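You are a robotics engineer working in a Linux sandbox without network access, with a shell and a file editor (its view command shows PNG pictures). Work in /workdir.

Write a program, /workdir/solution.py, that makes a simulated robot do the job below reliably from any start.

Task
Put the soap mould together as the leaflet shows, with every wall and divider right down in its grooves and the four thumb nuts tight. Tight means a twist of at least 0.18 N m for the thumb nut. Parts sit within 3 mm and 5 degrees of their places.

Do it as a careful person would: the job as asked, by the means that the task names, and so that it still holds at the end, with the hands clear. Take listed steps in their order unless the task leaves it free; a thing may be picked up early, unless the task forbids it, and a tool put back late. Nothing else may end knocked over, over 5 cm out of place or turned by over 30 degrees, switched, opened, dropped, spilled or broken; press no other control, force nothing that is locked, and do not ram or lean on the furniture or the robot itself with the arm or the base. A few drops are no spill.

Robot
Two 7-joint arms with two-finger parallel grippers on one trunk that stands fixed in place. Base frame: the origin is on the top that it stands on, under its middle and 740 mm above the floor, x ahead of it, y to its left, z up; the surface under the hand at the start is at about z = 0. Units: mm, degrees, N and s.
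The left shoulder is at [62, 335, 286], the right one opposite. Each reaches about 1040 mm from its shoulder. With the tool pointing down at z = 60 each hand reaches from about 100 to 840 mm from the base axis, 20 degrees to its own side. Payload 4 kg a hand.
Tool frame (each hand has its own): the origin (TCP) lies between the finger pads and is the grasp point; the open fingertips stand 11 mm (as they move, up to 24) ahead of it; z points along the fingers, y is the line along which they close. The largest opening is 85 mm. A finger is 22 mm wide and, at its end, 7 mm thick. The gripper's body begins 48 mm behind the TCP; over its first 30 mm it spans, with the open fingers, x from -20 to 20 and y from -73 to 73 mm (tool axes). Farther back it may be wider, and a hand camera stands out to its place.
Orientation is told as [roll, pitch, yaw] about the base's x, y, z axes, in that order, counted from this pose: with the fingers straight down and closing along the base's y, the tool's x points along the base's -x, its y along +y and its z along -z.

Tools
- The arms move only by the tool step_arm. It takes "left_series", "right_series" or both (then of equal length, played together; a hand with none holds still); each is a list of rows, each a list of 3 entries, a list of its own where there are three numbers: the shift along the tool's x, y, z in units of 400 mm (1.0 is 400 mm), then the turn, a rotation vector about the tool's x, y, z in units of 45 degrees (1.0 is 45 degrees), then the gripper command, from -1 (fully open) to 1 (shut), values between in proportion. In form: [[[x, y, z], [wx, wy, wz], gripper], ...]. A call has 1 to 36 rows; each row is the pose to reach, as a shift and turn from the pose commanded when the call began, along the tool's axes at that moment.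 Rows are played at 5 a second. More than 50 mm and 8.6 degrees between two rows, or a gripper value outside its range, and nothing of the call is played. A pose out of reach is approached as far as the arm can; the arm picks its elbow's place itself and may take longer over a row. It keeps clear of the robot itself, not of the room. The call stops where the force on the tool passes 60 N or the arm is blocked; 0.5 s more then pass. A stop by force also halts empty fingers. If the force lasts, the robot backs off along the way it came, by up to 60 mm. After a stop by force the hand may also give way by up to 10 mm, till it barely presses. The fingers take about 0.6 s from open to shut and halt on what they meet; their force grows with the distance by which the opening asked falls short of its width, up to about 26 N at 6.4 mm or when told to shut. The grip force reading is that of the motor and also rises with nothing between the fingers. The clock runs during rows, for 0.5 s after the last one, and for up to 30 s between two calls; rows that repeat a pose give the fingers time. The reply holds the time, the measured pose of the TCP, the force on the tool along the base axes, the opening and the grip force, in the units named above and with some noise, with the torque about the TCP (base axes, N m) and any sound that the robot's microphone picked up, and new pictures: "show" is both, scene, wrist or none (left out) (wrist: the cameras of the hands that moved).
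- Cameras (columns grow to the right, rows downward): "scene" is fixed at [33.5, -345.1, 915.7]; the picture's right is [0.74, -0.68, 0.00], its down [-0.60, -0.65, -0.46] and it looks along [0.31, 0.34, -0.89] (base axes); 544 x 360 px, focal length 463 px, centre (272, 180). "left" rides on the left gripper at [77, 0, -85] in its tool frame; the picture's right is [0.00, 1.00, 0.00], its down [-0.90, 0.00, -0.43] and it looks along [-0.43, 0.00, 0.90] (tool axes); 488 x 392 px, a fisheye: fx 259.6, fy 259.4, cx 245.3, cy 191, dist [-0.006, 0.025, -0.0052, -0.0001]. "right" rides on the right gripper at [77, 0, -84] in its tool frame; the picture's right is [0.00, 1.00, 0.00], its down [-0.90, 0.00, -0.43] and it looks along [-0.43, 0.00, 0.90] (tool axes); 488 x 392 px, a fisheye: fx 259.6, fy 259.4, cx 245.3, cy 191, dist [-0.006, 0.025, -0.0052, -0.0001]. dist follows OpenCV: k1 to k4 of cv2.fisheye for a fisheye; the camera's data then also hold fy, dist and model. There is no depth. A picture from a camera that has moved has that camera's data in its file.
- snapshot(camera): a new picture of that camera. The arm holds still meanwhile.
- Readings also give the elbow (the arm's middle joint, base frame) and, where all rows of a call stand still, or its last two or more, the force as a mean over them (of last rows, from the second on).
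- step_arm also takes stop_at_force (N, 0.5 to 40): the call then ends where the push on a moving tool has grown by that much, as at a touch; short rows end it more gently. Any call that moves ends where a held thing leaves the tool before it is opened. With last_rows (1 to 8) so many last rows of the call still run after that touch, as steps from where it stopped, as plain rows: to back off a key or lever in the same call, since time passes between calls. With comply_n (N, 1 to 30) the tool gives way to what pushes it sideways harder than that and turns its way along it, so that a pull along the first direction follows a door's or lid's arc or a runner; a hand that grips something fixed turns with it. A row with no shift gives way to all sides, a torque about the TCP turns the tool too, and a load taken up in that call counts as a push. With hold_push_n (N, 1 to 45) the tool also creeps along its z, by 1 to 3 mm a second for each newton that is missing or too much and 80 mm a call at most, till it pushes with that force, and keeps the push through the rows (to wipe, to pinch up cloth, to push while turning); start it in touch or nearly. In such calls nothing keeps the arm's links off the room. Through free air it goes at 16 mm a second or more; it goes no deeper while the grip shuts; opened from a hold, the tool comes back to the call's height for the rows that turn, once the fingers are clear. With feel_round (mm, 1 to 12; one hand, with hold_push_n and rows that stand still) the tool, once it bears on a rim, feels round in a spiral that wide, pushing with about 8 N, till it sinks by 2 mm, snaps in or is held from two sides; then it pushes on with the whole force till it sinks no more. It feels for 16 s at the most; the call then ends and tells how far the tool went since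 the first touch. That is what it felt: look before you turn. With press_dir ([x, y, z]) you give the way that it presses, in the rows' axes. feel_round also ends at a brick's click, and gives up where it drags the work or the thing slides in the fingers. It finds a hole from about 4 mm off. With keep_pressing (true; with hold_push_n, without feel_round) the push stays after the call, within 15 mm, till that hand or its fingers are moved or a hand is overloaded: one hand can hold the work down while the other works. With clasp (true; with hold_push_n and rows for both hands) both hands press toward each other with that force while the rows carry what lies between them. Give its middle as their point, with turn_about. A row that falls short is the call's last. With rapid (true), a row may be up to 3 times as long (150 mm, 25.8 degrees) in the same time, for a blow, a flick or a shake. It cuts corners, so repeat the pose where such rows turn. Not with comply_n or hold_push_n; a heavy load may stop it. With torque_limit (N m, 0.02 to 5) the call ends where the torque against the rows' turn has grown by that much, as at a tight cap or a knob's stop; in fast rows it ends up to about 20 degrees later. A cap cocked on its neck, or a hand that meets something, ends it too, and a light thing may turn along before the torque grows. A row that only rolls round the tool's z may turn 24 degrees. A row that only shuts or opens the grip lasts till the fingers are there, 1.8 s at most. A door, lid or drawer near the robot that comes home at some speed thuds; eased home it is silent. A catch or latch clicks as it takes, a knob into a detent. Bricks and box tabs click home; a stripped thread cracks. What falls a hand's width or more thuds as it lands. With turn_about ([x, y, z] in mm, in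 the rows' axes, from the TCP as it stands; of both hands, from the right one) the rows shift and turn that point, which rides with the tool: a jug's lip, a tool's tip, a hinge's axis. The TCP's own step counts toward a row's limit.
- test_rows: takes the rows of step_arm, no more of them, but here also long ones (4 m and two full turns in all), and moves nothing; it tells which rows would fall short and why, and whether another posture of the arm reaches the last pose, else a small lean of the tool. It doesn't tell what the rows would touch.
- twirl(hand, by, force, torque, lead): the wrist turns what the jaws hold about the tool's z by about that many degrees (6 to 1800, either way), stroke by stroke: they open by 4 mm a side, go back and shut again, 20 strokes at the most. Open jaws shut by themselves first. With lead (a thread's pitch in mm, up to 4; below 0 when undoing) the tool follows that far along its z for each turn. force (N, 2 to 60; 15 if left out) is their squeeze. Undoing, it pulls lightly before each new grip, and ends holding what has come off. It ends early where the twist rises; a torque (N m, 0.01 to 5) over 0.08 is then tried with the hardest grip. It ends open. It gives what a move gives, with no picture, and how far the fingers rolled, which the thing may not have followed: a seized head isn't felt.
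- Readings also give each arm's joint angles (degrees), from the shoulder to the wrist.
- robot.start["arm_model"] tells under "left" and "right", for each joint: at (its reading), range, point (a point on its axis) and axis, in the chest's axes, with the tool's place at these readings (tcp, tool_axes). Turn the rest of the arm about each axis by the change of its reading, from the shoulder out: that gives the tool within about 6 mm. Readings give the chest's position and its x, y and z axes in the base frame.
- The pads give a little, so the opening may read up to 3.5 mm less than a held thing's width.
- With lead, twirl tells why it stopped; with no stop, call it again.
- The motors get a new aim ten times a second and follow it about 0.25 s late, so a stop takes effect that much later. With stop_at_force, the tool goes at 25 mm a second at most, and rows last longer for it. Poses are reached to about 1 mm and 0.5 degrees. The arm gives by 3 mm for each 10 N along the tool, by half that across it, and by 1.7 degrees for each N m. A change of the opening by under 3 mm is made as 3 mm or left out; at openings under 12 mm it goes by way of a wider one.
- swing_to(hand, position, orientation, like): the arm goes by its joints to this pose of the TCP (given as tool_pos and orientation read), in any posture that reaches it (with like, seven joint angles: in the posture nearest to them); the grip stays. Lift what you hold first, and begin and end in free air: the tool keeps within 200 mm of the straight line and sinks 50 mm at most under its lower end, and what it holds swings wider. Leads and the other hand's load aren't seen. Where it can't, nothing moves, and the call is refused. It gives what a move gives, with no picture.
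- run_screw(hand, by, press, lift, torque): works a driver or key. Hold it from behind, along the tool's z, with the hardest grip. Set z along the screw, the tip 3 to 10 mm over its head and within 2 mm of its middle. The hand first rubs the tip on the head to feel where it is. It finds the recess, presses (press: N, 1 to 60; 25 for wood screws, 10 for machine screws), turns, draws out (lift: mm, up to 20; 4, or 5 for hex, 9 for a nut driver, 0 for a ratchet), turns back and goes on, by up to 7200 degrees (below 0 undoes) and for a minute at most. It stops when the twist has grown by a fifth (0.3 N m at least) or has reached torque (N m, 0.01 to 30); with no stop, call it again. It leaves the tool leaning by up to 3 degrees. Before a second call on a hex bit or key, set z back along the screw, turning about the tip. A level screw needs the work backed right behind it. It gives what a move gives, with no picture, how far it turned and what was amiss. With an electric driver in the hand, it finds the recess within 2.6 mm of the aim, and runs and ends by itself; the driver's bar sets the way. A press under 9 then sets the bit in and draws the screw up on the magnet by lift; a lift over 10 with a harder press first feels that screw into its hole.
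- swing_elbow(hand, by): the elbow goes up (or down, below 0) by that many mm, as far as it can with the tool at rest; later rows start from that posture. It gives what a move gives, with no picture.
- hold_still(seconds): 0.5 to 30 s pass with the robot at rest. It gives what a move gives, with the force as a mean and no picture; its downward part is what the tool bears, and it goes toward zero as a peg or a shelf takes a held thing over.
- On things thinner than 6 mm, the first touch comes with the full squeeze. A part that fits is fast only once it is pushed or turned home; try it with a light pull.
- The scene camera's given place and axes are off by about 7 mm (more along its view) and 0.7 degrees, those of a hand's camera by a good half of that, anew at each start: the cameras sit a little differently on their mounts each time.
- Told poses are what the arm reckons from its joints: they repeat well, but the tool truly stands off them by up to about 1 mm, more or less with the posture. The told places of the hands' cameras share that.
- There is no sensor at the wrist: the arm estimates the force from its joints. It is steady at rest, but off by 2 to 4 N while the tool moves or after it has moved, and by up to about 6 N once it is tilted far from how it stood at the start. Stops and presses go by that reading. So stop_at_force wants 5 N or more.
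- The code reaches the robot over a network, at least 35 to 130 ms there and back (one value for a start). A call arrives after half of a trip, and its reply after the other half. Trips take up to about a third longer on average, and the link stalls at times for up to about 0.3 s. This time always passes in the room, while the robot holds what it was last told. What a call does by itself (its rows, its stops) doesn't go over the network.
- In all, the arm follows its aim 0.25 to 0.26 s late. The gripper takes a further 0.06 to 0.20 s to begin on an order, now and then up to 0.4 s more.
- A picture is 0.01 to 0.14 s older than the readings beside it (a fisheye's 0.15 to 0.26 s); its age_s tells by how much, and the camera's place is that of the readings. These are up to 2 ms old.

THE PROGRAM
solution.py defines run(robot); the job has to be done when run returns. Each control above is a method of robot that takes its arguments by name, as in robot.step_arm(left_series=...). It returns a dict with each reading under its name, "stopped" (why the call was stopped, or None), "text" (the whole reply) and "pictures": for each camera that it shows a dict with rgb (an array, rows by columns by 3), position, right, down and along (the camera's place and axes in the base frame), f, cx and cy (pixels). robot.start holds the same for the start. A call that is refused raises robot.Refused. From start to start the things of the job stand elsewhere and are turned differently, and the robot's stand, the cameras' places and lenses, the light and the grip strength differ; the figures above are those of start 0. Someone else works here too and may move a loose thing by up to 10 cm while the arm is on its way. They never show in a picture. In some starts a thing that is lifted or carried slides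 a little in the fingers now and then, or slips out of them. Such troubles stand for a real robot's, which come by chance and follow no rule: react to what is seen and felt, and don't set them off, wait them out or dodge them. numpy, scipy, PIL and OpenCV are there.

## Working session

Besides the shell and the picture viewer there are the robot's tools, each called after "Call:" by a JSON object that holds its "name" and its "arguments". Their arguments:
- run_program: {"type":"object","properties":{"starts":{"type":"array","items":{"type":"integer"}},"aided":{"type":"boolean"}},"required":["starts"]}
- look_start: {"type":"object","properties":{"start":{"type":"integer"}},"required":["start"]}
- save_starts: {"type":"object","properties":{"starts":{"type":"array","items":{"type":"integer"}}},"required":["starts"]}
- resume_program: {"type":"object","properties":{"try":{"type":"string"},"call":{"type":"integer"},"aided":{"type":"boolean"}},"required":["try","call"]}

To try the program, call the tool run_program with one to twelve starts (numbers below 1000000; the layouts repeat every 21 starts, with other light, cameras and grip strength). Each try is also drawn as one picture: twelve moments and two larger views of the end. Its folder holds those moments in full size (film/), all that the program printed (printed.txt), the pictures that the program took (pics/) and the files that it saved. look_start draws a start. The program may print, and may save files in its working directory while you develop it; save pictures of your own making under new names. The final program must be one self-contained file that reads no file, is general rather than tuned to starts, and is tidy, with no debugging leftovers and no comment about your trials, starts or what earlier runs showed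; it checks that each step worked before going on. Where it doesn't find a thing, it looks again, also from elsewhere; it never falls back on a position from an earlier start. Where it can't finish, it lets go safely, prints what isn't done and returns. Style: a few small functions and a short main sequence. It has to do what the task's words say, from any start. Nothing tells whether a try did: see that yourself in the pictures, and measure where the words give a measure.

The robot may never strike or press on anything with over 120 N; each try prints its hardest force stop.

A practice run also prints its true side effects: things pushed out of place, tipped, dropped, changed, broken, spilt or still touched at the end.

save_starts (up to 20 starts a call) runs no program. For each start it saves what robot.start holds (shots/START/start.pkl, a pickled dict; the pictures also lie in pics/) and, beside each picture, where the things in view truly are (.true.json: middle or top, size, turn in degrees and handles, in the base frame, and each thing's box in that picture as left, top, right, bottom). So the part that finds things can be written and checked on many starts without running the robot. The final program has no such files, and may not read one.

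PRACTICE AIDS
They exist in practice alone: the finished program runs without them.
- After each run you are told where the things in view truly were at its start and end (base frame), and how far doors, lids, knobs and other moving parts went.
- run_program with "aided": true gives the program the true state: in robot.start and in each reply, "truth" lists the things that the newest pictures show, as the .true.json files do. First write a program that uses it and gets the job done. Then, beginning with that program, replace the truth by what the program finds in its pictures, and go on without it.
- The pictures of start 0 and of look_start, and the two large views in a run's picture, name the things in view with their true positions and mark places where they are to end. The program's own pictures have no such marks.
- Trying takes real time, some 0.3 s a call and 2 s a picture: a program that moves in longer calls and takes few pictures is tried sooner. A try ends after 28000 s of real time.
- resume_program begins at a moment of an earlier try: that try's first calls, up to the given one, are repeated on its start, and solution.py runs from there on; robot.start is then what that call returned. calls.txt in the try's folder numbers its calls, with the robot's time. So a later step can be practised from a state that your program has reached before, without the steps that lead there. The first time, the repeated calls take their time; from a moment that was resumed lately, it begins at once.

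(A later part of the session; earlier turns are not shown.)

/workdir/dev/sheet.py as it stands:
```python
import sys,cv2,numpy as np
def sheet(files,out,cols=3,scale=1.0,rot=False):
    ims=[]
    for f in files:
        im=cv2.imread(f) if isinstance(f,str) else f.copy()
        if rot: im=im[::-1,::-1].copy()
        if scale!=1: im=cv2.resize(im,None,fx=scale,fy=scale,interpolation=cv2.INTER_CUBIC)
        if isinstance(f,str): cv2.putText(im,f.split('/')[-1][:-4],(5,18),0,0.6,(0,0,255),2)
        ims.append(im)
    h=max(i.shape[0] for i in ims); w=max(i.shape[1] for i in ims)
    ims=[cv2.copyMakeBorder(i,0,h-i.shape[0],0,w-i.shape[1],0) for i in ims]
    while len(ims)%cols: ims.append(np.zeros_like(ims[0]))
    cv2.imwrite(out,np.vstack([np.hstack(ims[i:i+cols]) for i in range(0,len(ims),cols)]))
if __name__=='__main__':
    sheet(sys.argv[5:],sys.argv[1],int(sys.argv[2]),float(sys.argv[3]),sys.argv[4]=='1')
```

View /workdir/v/t.png

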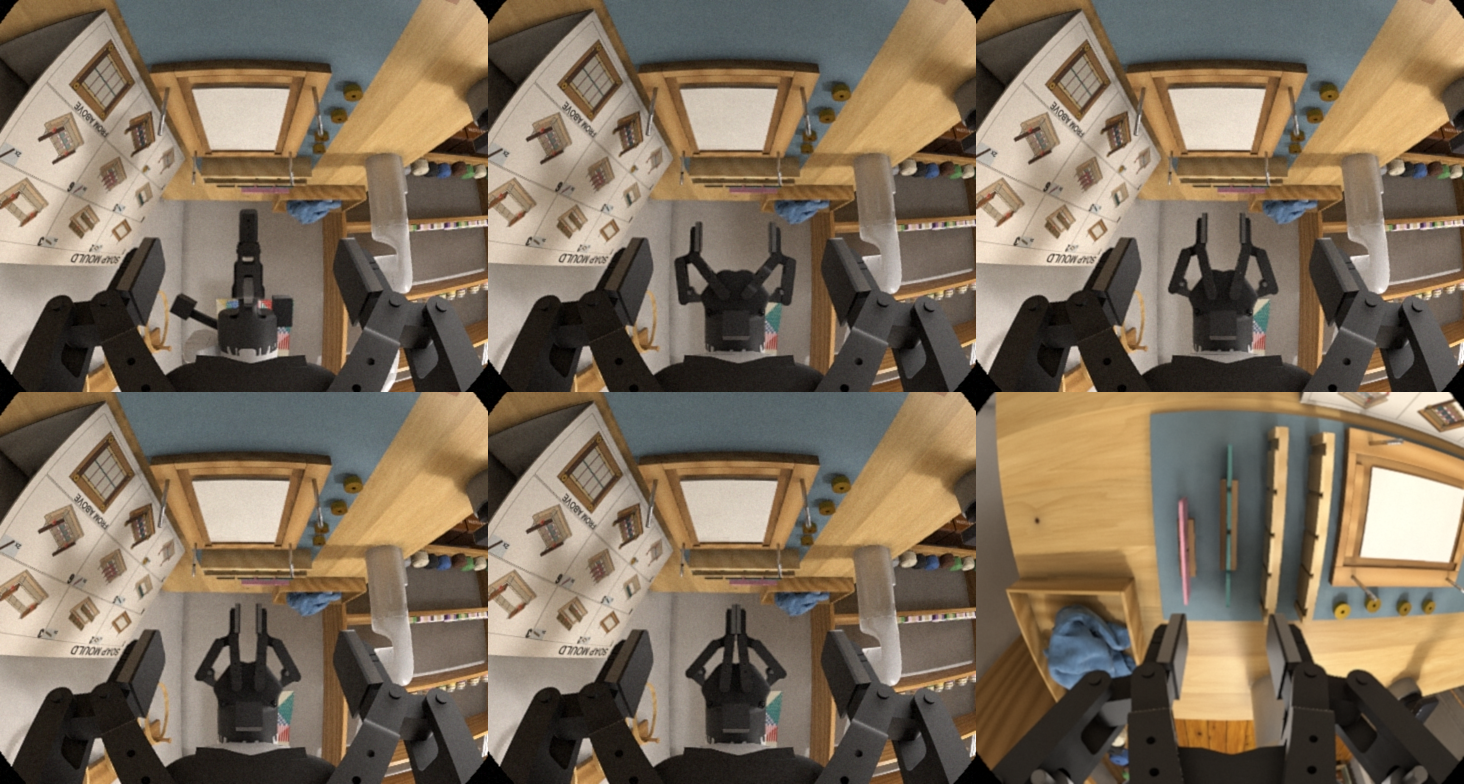

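```bash
cd /workdir; ls; ls dev runs; cat dev/p1.py
```

```text
dev
pics
runs
shots
solution.py
start0
v
dev:
cal0.py
cal1.py
cal13.pkl
cal5.pkl
geo.py
look1.py
mini.py
p1.py
sheet.py
showlog.py
t1.py
t2.py
thead.py

runs:
003_start13
004_start1
005_start1
006_start13
006_start5
007_start13
008_start1
008_start12
008_start16
008_start17
008_start2
008_start34
008_start36
008_start55
008_start6
008_start7
import numpy as np
import cv2
from scipy.spatial.transform import Rotation

DOWN = np.diag([-1.0, 1.0, -1.0])
BOARD_Z, LINER_Z = 9.0, 27.0


def frame(at=(0, 0, 0), yaw=0.0, axes=None):
    T = np.eye(4)
    T[:3, :3] = Rotation.from_euler("z", yaw, degrees=True).as_matrix() @ (np.eye(3) if axes is None else axes)
    T[:3, 3] = at
    return T


def twist(d):
    return frame(d[:3], axes=Rotation.from_rotvec(d[3:6], degrees=True).as_matrix())


def untwist(T):
    return np.r_[T[:3, 3], Rotation.from_matrix(T[:3, :3]).as_rotvec(degrees=True)]


def apply(T, points):
    return np.asarray(points, float) @ T[:3, :3].T + T[:3, 3]


def heading(T):
    return np.degrees(np.arctan2(T[1, 0], T[0, 0]))


def shifted(T, by):
    return frame(by) @ T


inv = np.linalg.inv


class Shape:
    def __init__(self, size):
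        self.size = np.array(size, float)
        self.boxes = []
        self.points, self.dirs = np.zeros((0, 3)), np.zeros((0, 3))

    def line(self, a, b, gap=4.0, trim=1.5):
        a, b = np.array(a, float), np.array(b, float)
        length = np.linalg.norm(b - a)
        trim = min(trim, length / 3)
        n = max(2, round((length - 2 * trim) / gap))
        along = trim + (np.arange(n) + 0.5) / n * (length - 2 * trim)
        self.points = np.r_[self.points, a + np.outer(along, (b - a) / length)]
        self.dirs = np.r_[self.dirs, np.tile((b - a) / length, (n, 1))]

    def outline(self, corners, z):
        for a, b in zip(corners, corners[1:] + corners[:1]):
            self.line([*a, z], [*b, z], 4.0 if np.hypot(*np.subtract(a, b)) > 30 else 1.0)

    def circle(self, x, y, z, radius, n):
        a = np.arange(n) * 2 * np.pi / n
        self.points = np.r_[self.points, np.c_[x + radius * np.cos(a), y + radius * np.sin(a), np.full(n, z)]]
        self.dirs = np.r_[self.dirs, np.c_[-np.sin(a), np.cos(a), np.zeros(n)]]


def rectangle(a, b):
    return [(-a, -b), (a, -b), (a, b), (-a, b)]


def wall_shape(size, grooves=()):
    s = Shape(size)
    a, b, c = s.size / 2
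    corners = [(-a, b), (-a, -b), (a, -b), (a, b)]
    for x, w in sorted(grooves, reverse=True):
        corners += [(x + w / 2, b), (x + w / 2, b - 4), (x - w / 2, b - 4), (x - w / 2, b)]
    s.outline(corners, c)
    s.boxes = [((-a, -b, -c), (a, b - 4 * bool(grooves), c))]
    return s


def long_divider_shape():
    s = Shape((203, 4, 42))
    for lo, hi in ((-101.5, -52.4), (-47.6, -2.4), (2.4, 47.6), (52.4, 101.5)):
        s.outline([(lo, -2), (hi, -2), (hi, 2), (lo, 2)], 20.3)
    s.boxes = [(-s.size / 2, s.size / 2)]
    return s


def bar_shape():
    s = wall_shape((216, 24, 12))
    for x in (-94, 94):
        s.circle(x, 0, 6, 4.0, 12)
    return s


def nut_shape():
    s = Shape((28, 28, 16))
    s.circle(0, 0, 8, 13.7, 36)
    s.circle(0, 0, 8, 3.3, 12)
    s.boxes = [((-9, -9, -8), (9, 9, 8))]
    return s


def base_shape():
    s = Shape((220, 270, 19))
    s.outline(rectangle(63.4, 97.4), 0)
    s.outline(rectangle(110, 135), 0)
    s.boxes = [((-110, -135, -19), (110, 135, -8))]
    return s


SHAPES = {
    "base": base_shape(),
    "long wall": wall_shape((246, 14, 50), [(-104, 12.8), (-50, 4.8), (0, 4.8), (50, 4.8), (104, 12.8)]),
    "end wall": wall_shape((135, 12, 50), [(0, 4.8)]),
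    "long divider": long_divider_shape(),
    "short divider": wall_shape((135, 4, 42)),
    "clamp bar": bar_shape(),
    "thumb nut": nut_shape(),
}


class View:
    def __init__(self, picture, hand):
        self.data, self.hand = picture, hand
        self.rgb = picture["rgb"].astype(np.float32)
        u, _, vt = np.linalg.svd(np.array([picture[k] for k in ("right", "down", "along")], float).T)
        self.told = frame(picture["position"], axes=u @ vt)
        self.tool, self.opening = hand.pose.copy(), hand.opening

    @property
    def pose(self):
        return self.told @ self.hand.mount

    def project(self, points, pose=None):
        pose = self.pose if pose is None else pose
        q = (points - pose[:3, 3]) @ pose[:3, :3]
        r = np.hypot(q[..., 0], q[..., 1]) + 1e-9
        angle = np.arctan2(r, q[..., 2])
        d = self.data
        gain = angle * np.polyval([*d["dist"][::-1], 1], angle ** 2) / r
        return np.stack([d["f"] * gain * q[..., 0] + d["cx"], d["fy"] * gain * q[..., 1] + d["cy"]], -1)

    def sample(self, uv, image=None):
        uv = uv.astype(np.float32)
        return cv2.remap(self.rgb if image is None else image, uv[..., 0], uv[..., 1], cv2.INTER_CUBIC)

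    def in_sight(self, uv):
        u, v = uv[..., 0], uv[..., 1]
        inside = (u > 6) & (u < 481) & (v > 6) & (v < 385) & (np.hypot(u - 244, v - 196) < 275)
        return inside & ((v < 205) | ((np.abs(u - self.data["cx"]) < 1.8 * self.opening - 8 - 80 * (self.opening > 50)) & (v < 340)))

    def hidden(self, points, solids):
        out = np.zeros(len(points), bool)
        for shape, T in solids:
            back = inv(T)
            eye = apply(back, self.pose[:3, 3])
            ray = apply(back, points) - eye + 1e-9
            for lo, hi in shape.boxes:
                t0, t1 = (np.add(lo, 0.3) - eye) / ray, (np.subtract(hi, 0.3) - eye) / ray
                near, far = np.minimum(t0, t1).max(1), np.maximum(t0, t1).min(1)
                out |= (near < far) & (near < 0.995) & (far > 0)
        return out

    def edges(self, points, dirs, reach):
        uv = self.project(points)
        t = self.project(points + 0.5 * dirs) - uv
        t /= np.linalg.norm(t, axis=1, keepdims=True) + 1e-9
        n = np.c_[-t[:, 1], t[:, 0]]
        steps = np.arange(-reach - 1, reach + 1.01, 0.25)
        line = uv[:, None] + n[:, None] * steps[None, :, None]
        profile = sum(self.sample(line + k * t[:, None]) for k in (-1.2, 0, 1.2)) / 3
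        slope = np.linalg.norm(profile[:, 4:] - profile[:, :-4], axis=2)
        steps = steps[2:-2]
        peak = (slope[:, 1:-1] >= slope[:, 2:]) & (slope[:, 1:-1] >= slope[:, :-2])
        i = 1 + (peak * slope[:, 1:-1] * np.exp(-0.5 * (steps[1:-1] / reach) ** 2)).argmax(1)
        k = np.arange(len(points))
        a, b, c = slope[k, i - 1], slope[k, i], slope[k, i + 1]
        offset = steps[i] + 0.25 * np.clip(0.5 * (a - c) / (a - 2 * b + c - 1e-9), -1, 1)
        return uv + n * offset[:, None], n, b * peak[k, i - 1]


def match(shape, T, view, reach, others=()):
    points = apply(T, shape.points)
    seen = view.in_sight(view.project(points)) & ~view.hidden(points, [(shape, T), *others])
    if not seen.any():
        return np.zeros((0, 3)), np.zeros((0, 2)), np.zeros((0, 2)), np.zeros(0)
    found, normal, strength = view.edges(points[seen], shape.dirs[seen] @ T[:3, :3].T, reach)
    return shape.points[seen], found, normal, np.clip((strength - 3) / 12, 0, 1)


def robust_solve(residuals, weights, spread, scale):
    x = np.zeros(len(spread))
    r0 = residuals(x)
    J = np.stack([(residuals(0.01 * e) - r0) / 0.01 for e in np.eye(len(x))], 1)
    prior = np.diag(1 / np.maximum(spread, 1e-5) ** 2)
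    for _ in range(8):
        w = weights / (1 + ((r0 + J @ x) / scale) ** 2)
        x = -np.linalg.solve(J.T @ (J * w[:, None]) + prior, J.T @ (w * r0))
    return x, r0 + J @ x


FLAT = (20, 20, 0, 0, 0, 10)


def fit(shape, T, views, spread=FLAT, others=(), reaches=(5, 3, 2, 1.5)):
    for reach in reaches:
        found = [match(shape, T, v, reach, others) for v in views]
        weights = np.concatenate([m[3] for m in found])
        if len(weights) < 8:
            return T, 0.0

        def residuals(x):
            moved = T @ twist(x)
            return np.concatenate([((v.project(apply(moved, p)) - q) * n).sum(1) for v, (p, q, n, _) in zip(views, found)])

        x, left = robust_solve(residuals, weights, np.array(spread, float), reach / 4)
        T = T @ twist(x)
    return T, float(np.mean(weights * (np.abs(left) < 0.8)))


class Hand:
    def __init__(self, robot, side):
        self.robot, self.side = robot, side
        self.mount = np.eye(4)
        self.grip, self.yaw = -1.0, 0.0
        self.sense = 1 if side == "left" else -1
        self.read(robot.start)

    def read(self, reply):
        turn = Rotation.from_euler("xyz", reply[self.side + "_orientation"], degrees=True).as_matrix()
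        self.pose = frame(reply[self.side + "_tool_pos"], axes=turn @ DOWN)
        self.yaw += (heading(frame(axes=turn)) - self.yaw + 180) % 360 - 180
        self.force = np.array(reply[self.side + "_ft_force"])
        self.opening = reply[self.side + "_width"]
        self.reply = reply
        return reply

    def play(self, steps, **options):
        rows = [[list(d[:3] / 400), list(d[3:] / 45), self.grip] for d in steps]
        return self.read(self.robot.step_arm(**{self.side + "_series": rows}, **options))

    def move(self, goal, step=40.0, **options):
        while True:
            d = untwist(inv(self.pose) @ goal)
            n = int(max(1, np.ceil(np.linalg.norm(d[:3]) / step), np.ceil(np.linalg.norm(d[3:]) / 8)))
            reply = self.play([d * (i + 1) / n for i in range(min(n, 36))], **options)
            if reply["stopped"] or n <= 36:
                return reply["stopped"]

    def settle(self, goal, tries=4):
        for _ in range(tries):
            d = untwist(inv(self.pose) @ goal)
            if np.linalg.norm(d[:3]) < 0.25 and np.linalg.norm(d[3:]) < 0.13:
                break
            self.play([d, d])

    def travel(self, goal, yaw, height):
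        """Up to the height, across while turning to the yaw, and down to the goal."""
        if self.pose[2, 3] < height - 2:
            self.move(shifted(self.pose, (0, 0, height - self.pose[2, 3])))
        start, yaw0 = self.pose[:3, 3].copy(), self.yaw
        end = np.r_[goal[:2, 3], max(height, goal[2, 3])]
        legs = int(np.ceil(abs(yaw - yaw0) / 150))
        for i in range(1, legs):
            self.move(frame(start + (end - start) * i / legs, yaw0 + (yaw - yaw0) * i / legs, DOWN))
        self.move(frame(end, axes=goal[:3, :3]))
        if end[2] > goal[2, 3] + 1:
            self.move(goal)

    def open_to(self, width):
        self.grip = float(np.clip(1 - 2 * width / 85, -1, 1))
        self.play([np.zeros(6)] * 3)

    def look(self):
        self.play([np.zeros(6)])
        return View(self.robot.snapshot(camera=self.side)["pictures"][self.side], self)


def calibrate(hand, views, base):
    shape = SHAPES["base"]
    for reach in (12, 8, 5, 3, 2, 1.5):
        found = [match(shape, base, v, reach) for v in views]

        def residuals(x):
            moved, mount = base @ twist([x[6], x[7], 0, 0, 0, x[8]]), hand.mount @ twist(x)
            return np.concatenate([((v.project(apply(moved, p), v.told @ mount) - q) * n).sum(1)
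                                   for v, (p, q, n, _) in zip(views, found)])

        x, left = robust_solve(residuals, np.concatenate([m[3] for m in found]), np.array([5, 5, 5, 1, 1, 1, 20, 20, 10.0]), reach / 4)
        base, hand.mount = base @ twist([x[6], x[7], 0, 0, 0, x[8]]), hand.mount @ twist(x)
    return base, float(np.mean(np.abs(left) < 0.8))
```

```bash
cd /workdir; cat dev/thead.py dev/t1.py dev/t2.py dev/showlog.py
```

```text
import pickle,time
np.set_printoptions(suppress=True,linewidth=200,precision=2)
LOG=[]
def truth_pose(t):
    yaw=t['yaw']+(90 if t['name'] in('clamp bar','mould base') else 0)
    if t['name']=='mould base': return frame([*t['centre'][:2],LINER_Z],(yaw+90)%180-90)
    return frame(t['centre'],yaw)
def show(T): return np.r_[T[:3,3],heading(T)].round(2)
def look(h,tag):
    h.play([np.zeros(6)])
    r=h.robot.snapshot(camera=h.side); v=View(r['pictures'][h.side],h); v.truth=r.get('truth')
    LOG.append(dict(tag=tag,pic=v.data,tool=v.tool,opening=v.opening,side=h.side,mount=h.mount.copy(),truth=v.truth,t=h.reply['t']))
    return v
def above(h,xy,z,yaw,ztop,lead=12):
    off=77-(z+85-ztop)*np.tan(np.radians(lead))
    T=frame([xy[0],xy[1],z],yaw,DOWN); return shifted(T,-T[:3,0]*off)
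def state(h): return 'z=%.2f f=%s m=%s w=%.1f ff=%.1f'%(h.pose[2,3],h.force,h.reply[h.side+'_moment'],h.opening,h.reply[h.side+'_finger_force'])
def nearest(v,name,T):
    c=[truth_pose(t) for t in v.truth if t['name']==name]
    return min(c,key=lambda A:np.linalg.norm(A[:2,3]-T[:2,3]))
import pickle,time
np.set_printoptions(suppress=True,linewidth=200,precision=2)
LOG=[]
def truth_pose(t):
    yaw=t['yaw']+(90 if t['name'] in('clamp bar','mould base') else 0)
    if t['name']=='mould base': return frame([*t['centre'][:2],LINER_Z],(yaw+90)%180-90)
    return frame(t['centre'],yaw)
def show(T): return np.r_[T[:3,3],heading(T)].round(2)
def look(h,tag):
    h.play([np.zeros(6)])
    r=h.robot.snapshot(camera=h.side); v=View(r['pictures'][h.side],h); v.truth=r.get('truth')
    LOG.append(dict(tag=tag,pic=v.data,tool=v.tool,opening=v.opening,side=h.side,mount=h.mount.copy(),truth=v.truth,t=h.reply['t']))
    return v
def above(h,xy,z,yaw,ztop,lead=12):
    off=77-(z+85-ztop)*np.tan(np.radians(lead))
    T=frame([xy[0],xy[1],z],yaw,DOWN); return shifted(T,-T[:3,0]*off)
def state(h): return 'z=%.2f f=%s m=%s w=%.1f ff=%.1f'%(h.pose[2,3],h.force,h.reply[h.side+'_moment'],h.opening,h.reply[h.side+'_finger_force'])
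def nearest(v,name,T):
    c=[truth_pose(t) for t in v.truth if t['name']==name]
    return min(c,key=lambda A:np.linalg.norm(A[:2,3]-T[:2,3]))
def transfer(h,name,T,slot,base,placed,pick_yaw,place_yaw,entry,gx=0,depth=5):
    s=SHAPES[name]; top=T[2,3]+s.size[2]/2
    h.grip=-1.
    h.travel(above(h,T[:2,3],125,pick_yaw,top),pick_yaw,160)
    v=look(h,'pre '+name); T0=nearest(v,name,T)
    if np.linalg.norm(T0[:2,3]-T[:2,3])>2: print('MOVED',name,show(T),show(T0))
    T,q=fit(s,T0,[v]); print('--',name,show(T),'q %.2f'%q)
    yaw=pick_yaw+(heading(T)-pick_yaw+90)%180-90
    G=frame(apply(T,[gx,0,s.size[2]/2-depth]),yaw,DOWN)
    h.grip=1-2*(s.size[1]+14)/85
    h.move(shifted(G,(0,0,depth+34))); h.settle(shifted(G,(0,0,depth+34)))
    v=look(h,'hover '+name); T0=nearest(v,name,T)
    if np.linalg.norm(T0[:2,3]-T[:2,3])>2: print('MOVED2',name,show(T),show(T0))
    h.move(G,8,stop_at_force=12); h.settle(G); print(' at grasp',state(h))
    h.open_to(0); print(' shut',state(h),untwist(inv(G)@h.pose))
    held=inv(h.pose)@T
    h.move(shifted(h.pose,(0,0,20)),8)
    h.move(shifted(h.pose,(0,0,160-h.pose[2,3])))
    HS=(5,2,0,0,0,1)
    v=look(h,'held '+name); A,q=fit(s,h.pose@held,[v],HS); print(' lifted',state(h),'inhand',untwist(inv(h.pose@held)@A),'q %.2f'%q)
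    held=inv(h.pose)@A
    P=base@slot@inv(held)
    rise=entry-(base@slot)[2,3]+s.size[2]/2
    h.travel(shifted(P,(0,0,rise+15)),place_yaw,160)
    for k in range(2):
        v=look(h,'over '+name); A,q=fit(s,h.pose@held,[v],HS); d=untwist(inv(h.pose@held)@A); held=inv(h.pose)@A
        base,qb=fit(SHAPES['base'],base,[v],others=[(s,A)]+[(SHAPES[n],base@S) for n,S in placed])
        print(' over: inhand',d,'q %.2f'%q,'base',show(base),'q %.2f'%qb,'truth',[(t['centre'],t['yaw'],t['tilt']) for t in v.truth if t['name']==name and abs(t['centre'][2]-A[2,3])<20])
        P=base@slot@inv(held)
        h.move(shifted(P,(0,0,rise+3)),6); h.settle(shifted(P,(0,0,rise+3)))
    print(' settled',untwist(inv(shifted(P,(0,0,rise+3)))@h.pose),state(h))
    st=h.move(shifted(P,(0,0,-4)),1.5,stop_at_force=7)
    print(' down',st,'above seat %.2f'%(h.pose[2,3]-P[2,3]),untwist(inv(P)@h.pose),state(h))
    if h.pose[2,3]-P[2,3]>2.5:
        look(h,'stuck '+name)
        r=h.play([np.zeros(6)]*3,hold_push_n=10,feel_round=3); print(r['stopped'],[l for l in r['text'].split('\n') if not l.startswith(('left_','right_','chest'))],'above seat %.2f'%(h.pose[2,3]-P[2,3]),untwist(inv(P)@h.pose),state(h))
    h.open_to(s.size[1]+12)
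    h.move(shifted(h.pose,(0,0,45)),10); h.grip=-1.
    h.move(shifted(h.pose,(0,0,30)))
    v=look(h,'placed '+name)
    placed.append((name,slot))
    base,qb=fit(SHAPES['base'],base,[v],others=[(SHAPES[n],base@S) for n,S in placed])
    A,q=fit(s,base@slot,[v],(5,5,5,0,3,3)); print(' placed',untwist(inv(base@slot)@A),'q %.2f'%q,'base',show(base),'q %.2f'%qb,'truth',[(t['centre'],t['yaw'],t['tilt']) for t in v.truth if t['name']==name])
    return base
def run(robot):
  try:
    L,R=Hand(robot,'left'),Hand(robot,'right')
    tr=robot.start['truth']; get=lambda n:[truth_pose(t) for t in tr if t['name']==n]
    base=get('mould base')[0]
    park={L:frame([380,430,260],180,DOWN),R:frame([380,-300,260],-180,DOWN)}
    for h in (L,R):
        vs=[]
        for yaw,dx,dy,z in ((0,0,0,190),(90,50,0,150),(180,0,-70,150),(180,0,70,190)):
            h.travel(above(h,base[:2,3]+[dx,dy],z,h.sense*yaw,LINER_Z),h.sense*yaw,z); vs.append(look(h,'cal'))
        base,q=calibrate(h,vs,base); print(h.side,untwist(h.mount),show(base),q)
        h.travel(park[h],h.sense*180,260)
    placed=[]
    lw=sorted(get('long wall'),key=lambda T:T[1,3])
    for T,sx in zip(lw,(1,-1)):
        slot=frame([71*sx,0,17],90*sx)
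        base=transfer(L,'long wall',T,slot,base,placed,180,180+((heading(slot)-heading(T)+180)%360-180),LINER_Z)
    L.travel(park[L],180,260)
    for T in get('end wall'):
        sy=1 if abs(heading(T))>90 else -1
        base=transfer(R,'end wall',T,frame([0,104*sy,17],180 if sy>0 else 0),base,placed,-180,-180,70)
    R.travel(park[R],-180,260)
    base=transfer(L,'long divider',get('long divider')[0],frame([0,0,21],-90),base,placed,180,90,70,depth=0)
    sd=sorted(get('short divider'),key=lambda T:-T[1,3])
    base=transfer(L,'short divider',sd[0],frame([0,50,21],0),base,placed,180,180,70,gx=17,depth=0)
    L.travel(park[L],180,260)
    for T,y in zip(sd[1:],(0,-50)):
        base=transfer(R,'short divider',T,frame([0,y,21],0),base,placed,-180,-180,70,gx=17,depth=0)
    for T,y in zip(get('clamp bar'),(104,-104)):
        base=transfer(R,'clamp bar',T,frame([0,y,48],0),base,placed,-180,-180,97,depth=-11)
    R.travel(park[R],-180,260)
  finally:
    pickle.dump(LOG,open('log.pkl','wb'))
import os
def extra(r): return [l for l in r['text'].split('\n') if not l.startswith(('left_','right_','chest','left joints','right joints'))]
def expA(robot):
    L=Hand(robot,'left'); Rr=Hand(robot,'right')
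    rng=np.random.default_rng(0)
    for h,yaw in ((L,180),(Rr,-180)):
      for k in range(4):
        G=frame([410+rng.uniform(-70,70),140+rng.uniform(-100,100),150],yaw,DOWN)
        h.travel(G,yaw,200); e=lambda G:untwist(h.pose@inv(G)@frame(G[:3,3]))-np.r_[G[:3,3],0,0,0]
        print('arrive',e(G))
        if k<2:
          for i in range(5):
            d=untwist(inv(h.pose)@G); h.play([d]*(1+k)); print('  corr',e(G))
          h.play([np.zeros(6)]); print('  null',e(G))
          h.read(robot.hold_still(seconds=2)); print('  hold',e(G))
        for i in range(5):
            G=shifted(G,(0,0,-3)); d=untwist(inv(h.pose)@G)
            if k==3: h.play([d/2,d],stop_at_force=8)
            else: h.play([d/2,d])
            print('  desc',e(G))
      for ax in (0,1):
        p0=h.pose.copy(); out=[]
        for sg in (1,1,1,1,1,-1,-1,-1,-1,-1):
            d=np.zeros(6); d[ax]=0.3*sg; h.play([d]); out.append(untwist(inv(p0)@h.pose)[ax])
        print('steps',ax,np.array(out))
      h.travel(frame([380,430 if h is L else -300,260],yaw,DOWN),yaw,260)
    for d in ([0,0,0,0,0,100],[0,0,0,0,0,260],[0,900,0,0,0,0]):
        d=np.array(d,float); r=robot.test_rows(left_series=[[list(d[:3]/400),list(d[3:]/45),-1]]); print({k:v for k,v in r.items() if k!='truth'})
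    for w in (85,70,55,40,28,14,0):
        L.open_to(w); look(L,'open %d'%w)
    # side views of the left gripper by the right camera
    L.travel(frame([400,100,150],90,DOWN),90,260)
    for w in (85,40,20,0):
        L.open_to(w); LOG.append(dict(tag='scene',pic=robot.snapshot(camera='scene')['pictures']['scene'],tool=L.pose,opening=L.opening))
    L.move(frame([400,100,200],180,DOWN))
    Rr.move(frame([400,-130,200],-180,DOWN)); Rr.move(frame([400,-130,200],-270,DOWN))
    Rr.move(frame([400,-110,240],axes=frame(yaw=-270,axes=DOWN)[:3,:3]@Rotation.from_euler('y',-50,degrees=True).as_matrix()))
    for yaw,w in ((180,28),(90,85),(90,40),(90,20),(90,0)):
        L.move(frame([400,100,200],yaw,DOWN)); L.open_to(w); look(Rr,'side'); LOG[-1]['other']=(L.pose.copy(),L.opening)
def expB(robot):
    h=Hand(robot,'left')
    tr=robot.start['truth']; get=lambda n:[truth_pose(t) for t in tr if t['name']==n]
    base=get('mould base')[0]; vs=[]
    for yaw,dx,dy,z in ((0,0,0,190),(90,50,0,150),(180,0,-70,150),(180,0,70,190)):
        h.travel(above(h,base[:2,3]+[dx,dy],z,h.sense*yaw,LINER_Z),h.sense*yaw,z); vs.append(look(h,'cal'))
    base,q=calibrate(h,vs,base); print(h.side,untwist(h.mount),show(base),q)
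    s=SHAPES['thumb nut']
    nuts=[T for T in get('thumb nut') if T[2,3]==17]
    for k,(T,rod) in enumerate(zip(nuts,((-94,104),(-94,-104),(94,104)))):
        h.grip=-1.
        h.travel(above(h,T[:2,3],125,180,25),180,160); v=look(h,'pre nut'); T,q=fit(s,nearest(v,'thumb nut',T),[v],(9,9,0,0,0,0)); print('nut',show(T),q)
        G=frame([T[0,3],T[1,3],34.5],180,DOWN); h.grip=1-2*40/85
        h.move(shifted(G,(0,0,30))); look(h,'hover nut'); h.move(G,8,stop_at_force=10); h.settle(G); print(state(h)); h.open_to(0); print(state(h))
        held=inv(h.pose)@T; look(h,'grip nut')
        P=base@frame([*rod,97-LINER_Z+8])@frame(yaw=heading(T))@inv(held)
        h.travel(shifted(P,(0,0,4)),180,150); v=look(h,'over rod'); A,q=fit(s,h.pose@held,[v],(3,3,0,0,0,0)); print('inhand',untwist(inv(h.pose@held)@A),q)
        base,q=fit(SHAPES['base'],base,[v]); print(show(base),q)
        P=base@frame([*rod,97-LINER_Z+8])@frame(yaw=heading(T))@inv(held); P=shifted(P,([0,1.0,2.0][k],0,0))
        h.settle(shifted(P,(0,0,3)))
        st=h.move(shifted(P,(0,0,-10)),1,stop_at_force=6); print(st,'rel',untwist(inv(P)@h.pose),state(h))
        look(h,'on rod')
        if k>0:
            r=h.play([np.zeros(6)]*3,hold_push_n=6,feel_round=3); print(extra(r),untwist(inv(P)@h.pose),state(h))
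        for by,lead in ((360,1.0),(720,1.0),(720,1.5))[:3 if k==0 else 1]:
            t0=time.time(); r=h.read(robot.twirl(hand='left',by=by,lead=lead,force=15,torque=0.25)); print(extra(r),untwist(inv(P)@h.pose),state(h),'real',time.time()-t0)
            v=look(h,'twirled'); print([(t['centre'],t['yaw'],t['tilt']) for t in v.truth if t['name']=='thumb nut' and t['centre'][2]>30],[t for t in v.truth if t['name']=='mould base'][:1])
        h.open_to(45); h.move(shifted(h.pose,(0,0,40))); h.yaw=h.yaw
def expC(robot):
    L,R=Hand(robot,'left'),Hand(robot,'right')
    tr=robot.start['truth']; get=lambda n:[truth_pose(t) for t in tr if t['name']==n]
    base=get('mould base')[0]
    park={L:frame([380,430,260],180,DOWN),R:frame([380,-300,260],-180,DOWN)}
    def tru(r,name,T):
        c=[t for t in r.get('truth',[]) if t['name']==name]
        return min(c,key=lambda t:np.linalg.norm(t['centre']-T[:3,3])) if c else None
    for h in (L,R):
        vs=[]
        for yaw,dx,dy,z in ((0,0,0,190),(180,0,-70,150),(180,0,70,190)):
            h.travel(above(h,base[:2,3]+[dx,dy],z,h.sense*yaw,LINER_Z),h.sense*yaw,z); vs.append(look(h,'cal'))
        base,q=calibrate(h,vs,base); yaw=h.sense*180
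        items=[(t['name'],truth_pose(t)) for t in tr if t['name'] in SHAPES and (t['centre'][1]>0)==(h is L) and t['tilt']==0 and t['centre'][0]>200]
        for name,T in items:
            s=SHAPES[name]; h.grip=-1.
            h.travel(above(h,T[:2,3],125,yaw,T[2,3]+s.size[2]/2),yaw,160); v=look(h,'pre '+name); T0=nearest(v,name,T)
            if np.linalg.norm(T0[:2,3]-T[:2,3])>2: print('MOVED',name,show(T),show(T0),h.reply['t'])
            T=T0; depth={'clamp bar':-11,'thumb nut':-9.5}.get(name,5 if 'wall' in name else 0)
            gy=yaw if name=='thumb nut' else yaw+(heading(T)-yaw+90)%180-90
            G=frame(apply(T,[17*(name=='short divider'),0,s.size[2]/2-depth]),gy,DOWN); h.grip=1-2*(s.size[1]+14)/85
            h.move(shifted(G,(0,0,depth+34))); T0=truth_pose(tru(h.reply,name,T))
            if np.linalg.norm(T0[:2,3]-T[:2,3])>2: print('MOVED2',name,show(T),show(T0),h.reply['t']); h.move(shifted(h.pose,(0,0,80))); continue
            h.move(G,12,stop_at_force=15); h.open_to(0); held=inv(h.pose)@T; t0=h.reply['t']; G=h.pose.copy(); line=''; last=np.zeros(4); lost=False
            top=shifted(G,(0,0,160-G[2,3])); far=frame([base[0,3],base[1,3],160],axes=G[:3,:3])
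            for tag,goal,step in (('up20',shifted(G,(0,0,20)),8),('top',top,40),('far',far,40),('wait',far,40),('back',top,40),('low',shifted(G,(0,0,20)),40)):
                h.move(goal,step)
                if tag in('top','far','low'): look(h,tag+' '+name); r={'truth':LOG[-1]['truth']}
                else: r=h.reply
                t=tru(r,name,h.pose@held)
                if t is None: d=np.full(4,999.)
                else: d=np.r_[t['centre']-(h.pose@held)[:3,3],t['tilt']]
                if np.abs(d-last).max()>1.9: line+=' [%s t+%.1f d=%s w=%.1f %s]'%(tag,h.reply['t']-t0,d.round(),h.opening,extra(h.reply)[1:]); last=d
                if abs(d[2])>40 and tag in('top','far','low'): lost=True; line+=' LOST '+str([(t['centre'],t['yaw'],t['tilt']) for t in r['truth'] if t['name']==name]); break
            print(name,'t=%.0f'%t0,line)
            if not lost:
                h.move(shifted(G,(0,0,-1)),5,stop_at_force=8); h.open_to(s.size[1]+12); h.move(shifted(h.pose,(0,0,45)),15)
        h.grip=-1.; h.travel(park[h],yaw,260)
def run(robot):
    n=int(os.getcwd().split('start')[-1]); t0=time.time()
    try: {1:expA,16:expB}.get(n,expC)(robot)
    finally:
        pickle.dump(LOG,open('log.pkl','wb')); print('real',time.time()-t0); print('.\n'*1500)
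import sys,pickle; sys.path.insert(0,'/workdir/dev')
from sheet import *
log=pickle.load(open(sys.argv[1]+'/log.pkl','rb'))
if len(sys.argv)==2: print([(i,l['tag']) for i,l in enumerate(log)])
else:
    ims=[]
    for i in map(int,sys.argv[4:]):
        im=log[i]['pic']['rgb'][...,::-1].copy(); cv2.putText(im,'%d %s'%(i,log[i]['tag']),(5,18),0,0.6,(0,0,255),2); ims.append(im)
    sheet(ims,'/workdir/v/t.png',int(sys.argv[2]),float(sys.argv[3]))
```

View /workdir/start0/pics/000_scene.png

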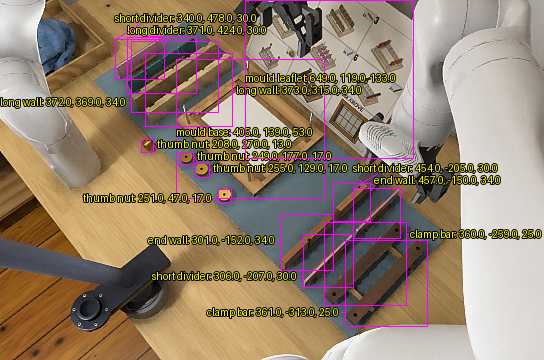

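```bash
cd /workdir; python3 dev/showlog.py runs/008_start1 3 1.0 11 12 13 14 15 4; cat dev/sheet.py; ls shots/0 shots/0/pics; python3 -c "
import pickle
s=pickle.load(open('shots/0/start.pkl','rb'))
print(s.keys()); print(s['arm_model'])
"
```

```text
import sys,cv2,numpy as np
def sheet(files,out,cols=3,scale=1.0,rot=False):
    ims=[]
    for f in files:
        im=cv2.imread(f) if isinstance(f,str) else f.copy()
        if rot: im=im[::-1,::-1].copy()
        if scale!=1: im=cv2.resize(im,None,fx=scale,fy=scale,interpolation=cv2.INTER_CUBIC)
        if isinstance(f,str): cv2.putText(im,f.split('/')[-1][:-4],(5,18),0,0.6,(0,0,255),2)
        ims.append(im)
    h=max(i.shape[0] for i in ims); w=max(i.shape[1] for i in ims)
    ims=[cv2.copyMakeBorder(i,0,h-i.shape[0],0,w-i.shape[1],0) for i in ims]
    while len(ims)%cols: ims.append(np.zeros_like(ims[0]))
    cv2.imwrite(out,np.vstack([np.hstack(ims[i:i+cols]) for i in range(0,len(ims),cols)]))
if __name__=='__main__':
    sheet(sys.argv[5:],sys.argv[1],int(sys.argv[2]),float(sys.argv[3]),sys.argv[4]=='1')
shots/0:
pics
start.pkl

shots/0/pics:
000_left.json
000_left.png
000_left.true.json
000_right.json
000_right.png
000_right.true.json
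000_scene.json
000_scene.png
000_scene.true.json
dict_keys(['stopped', 'text', 't', 'left_tool_pos', 'left_orientation', 'left_ft_force', 'left_moment', 'left_width', 'left_finger_force', 'left_joint angles', 'left_elbow', 'right_tool_pos', 'right_orientation', 'right_ft_force', 'right_moment', 'right_width', 'right_finger_force', 'right_joint angles', 'right_elbow', 'chest position', 'chest axes', 'pictures', 'arm_model'])
{'left': {'at': [19.3, 23.1, -20.35, 76.08, 7.93, 82.14, 140.77], 'range': [[-175.0, 175.0], [-126.0, 126.0], [-175.0, 175.0], [2.0, 145.0], [-175.0, 175.0], [-117.0, 117.0], [-175.0, 175.0]], 'point': [[60.0, 330.0, -128.3], [61.8, 335.1, 0.0], [141.8, 313.8, 193.6], [215.8, 281.6, 387.9], [371.8, 146.0, 360.5], [453.0, 79.5, 346.1], [453.1, 79.3, 178.7]], 'axis': [[0.0, 0.0, -1.0], [0.3306, 0.9438, 0.0], [0.3702, -0.1297, 0.9198], [0.6118, 0.7791, -0.1364], [0.7675, -0.6265, -0.1358], [0.6324, 0.7747, 0.0003], [0.0009, -0.0004, -1.0]], 'slides': [False, False, False, False, False, False, False], 'tcp': [453.2, 79.2, 36.6], 'tool_axes': [[-1.0, 0.0, -0.0009], [0.0, 1.0, -0.0004], [0.0009, -0.0004, -1.0]]}, 'right': {'at': [-35.0, 21.79, -70.59, 100.54, 21.47, 73.02, 139.25], 'range': [[-175.0, 175.0], [-126.0, 126.0], [-175.0, 175.0], [2.0, 145.0], [-175.0, 175.0], [-117.0, 117.0], [-175.0, 175.0]], 'point': [[60.0, -330.0, -128.3], [56.9, -334.4, 0.0], [117.2, -384.4, 195.4], [177.8, -424.2, 393.0], [325.5, -289.2, 334.5], [402.2, -222.9, 303.7], [402.2, -222.7, 136.2]], 'axis': [[0.0, 0.0, 1.0], [0.5735, 0.8192, 0.0], [-0.304, 0.2129, -0.9286], [-0.5268, 0.7746, 0.35], [-0.7247, -0.6245, 0.2911], [-0.6528, 0.7575, -0.0001], [-0.0007, -0.0005, 1.0]], 'slides': [False, False, False, False, False, False, False], 'tcp': [402.3, -222.6, -5.8], 'tool_axes':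 [[-1.0, 0.0, -0.0007], [0.0, 1.0, 0.0005], [0.0007, 0.0005, -1.0]]}}
```

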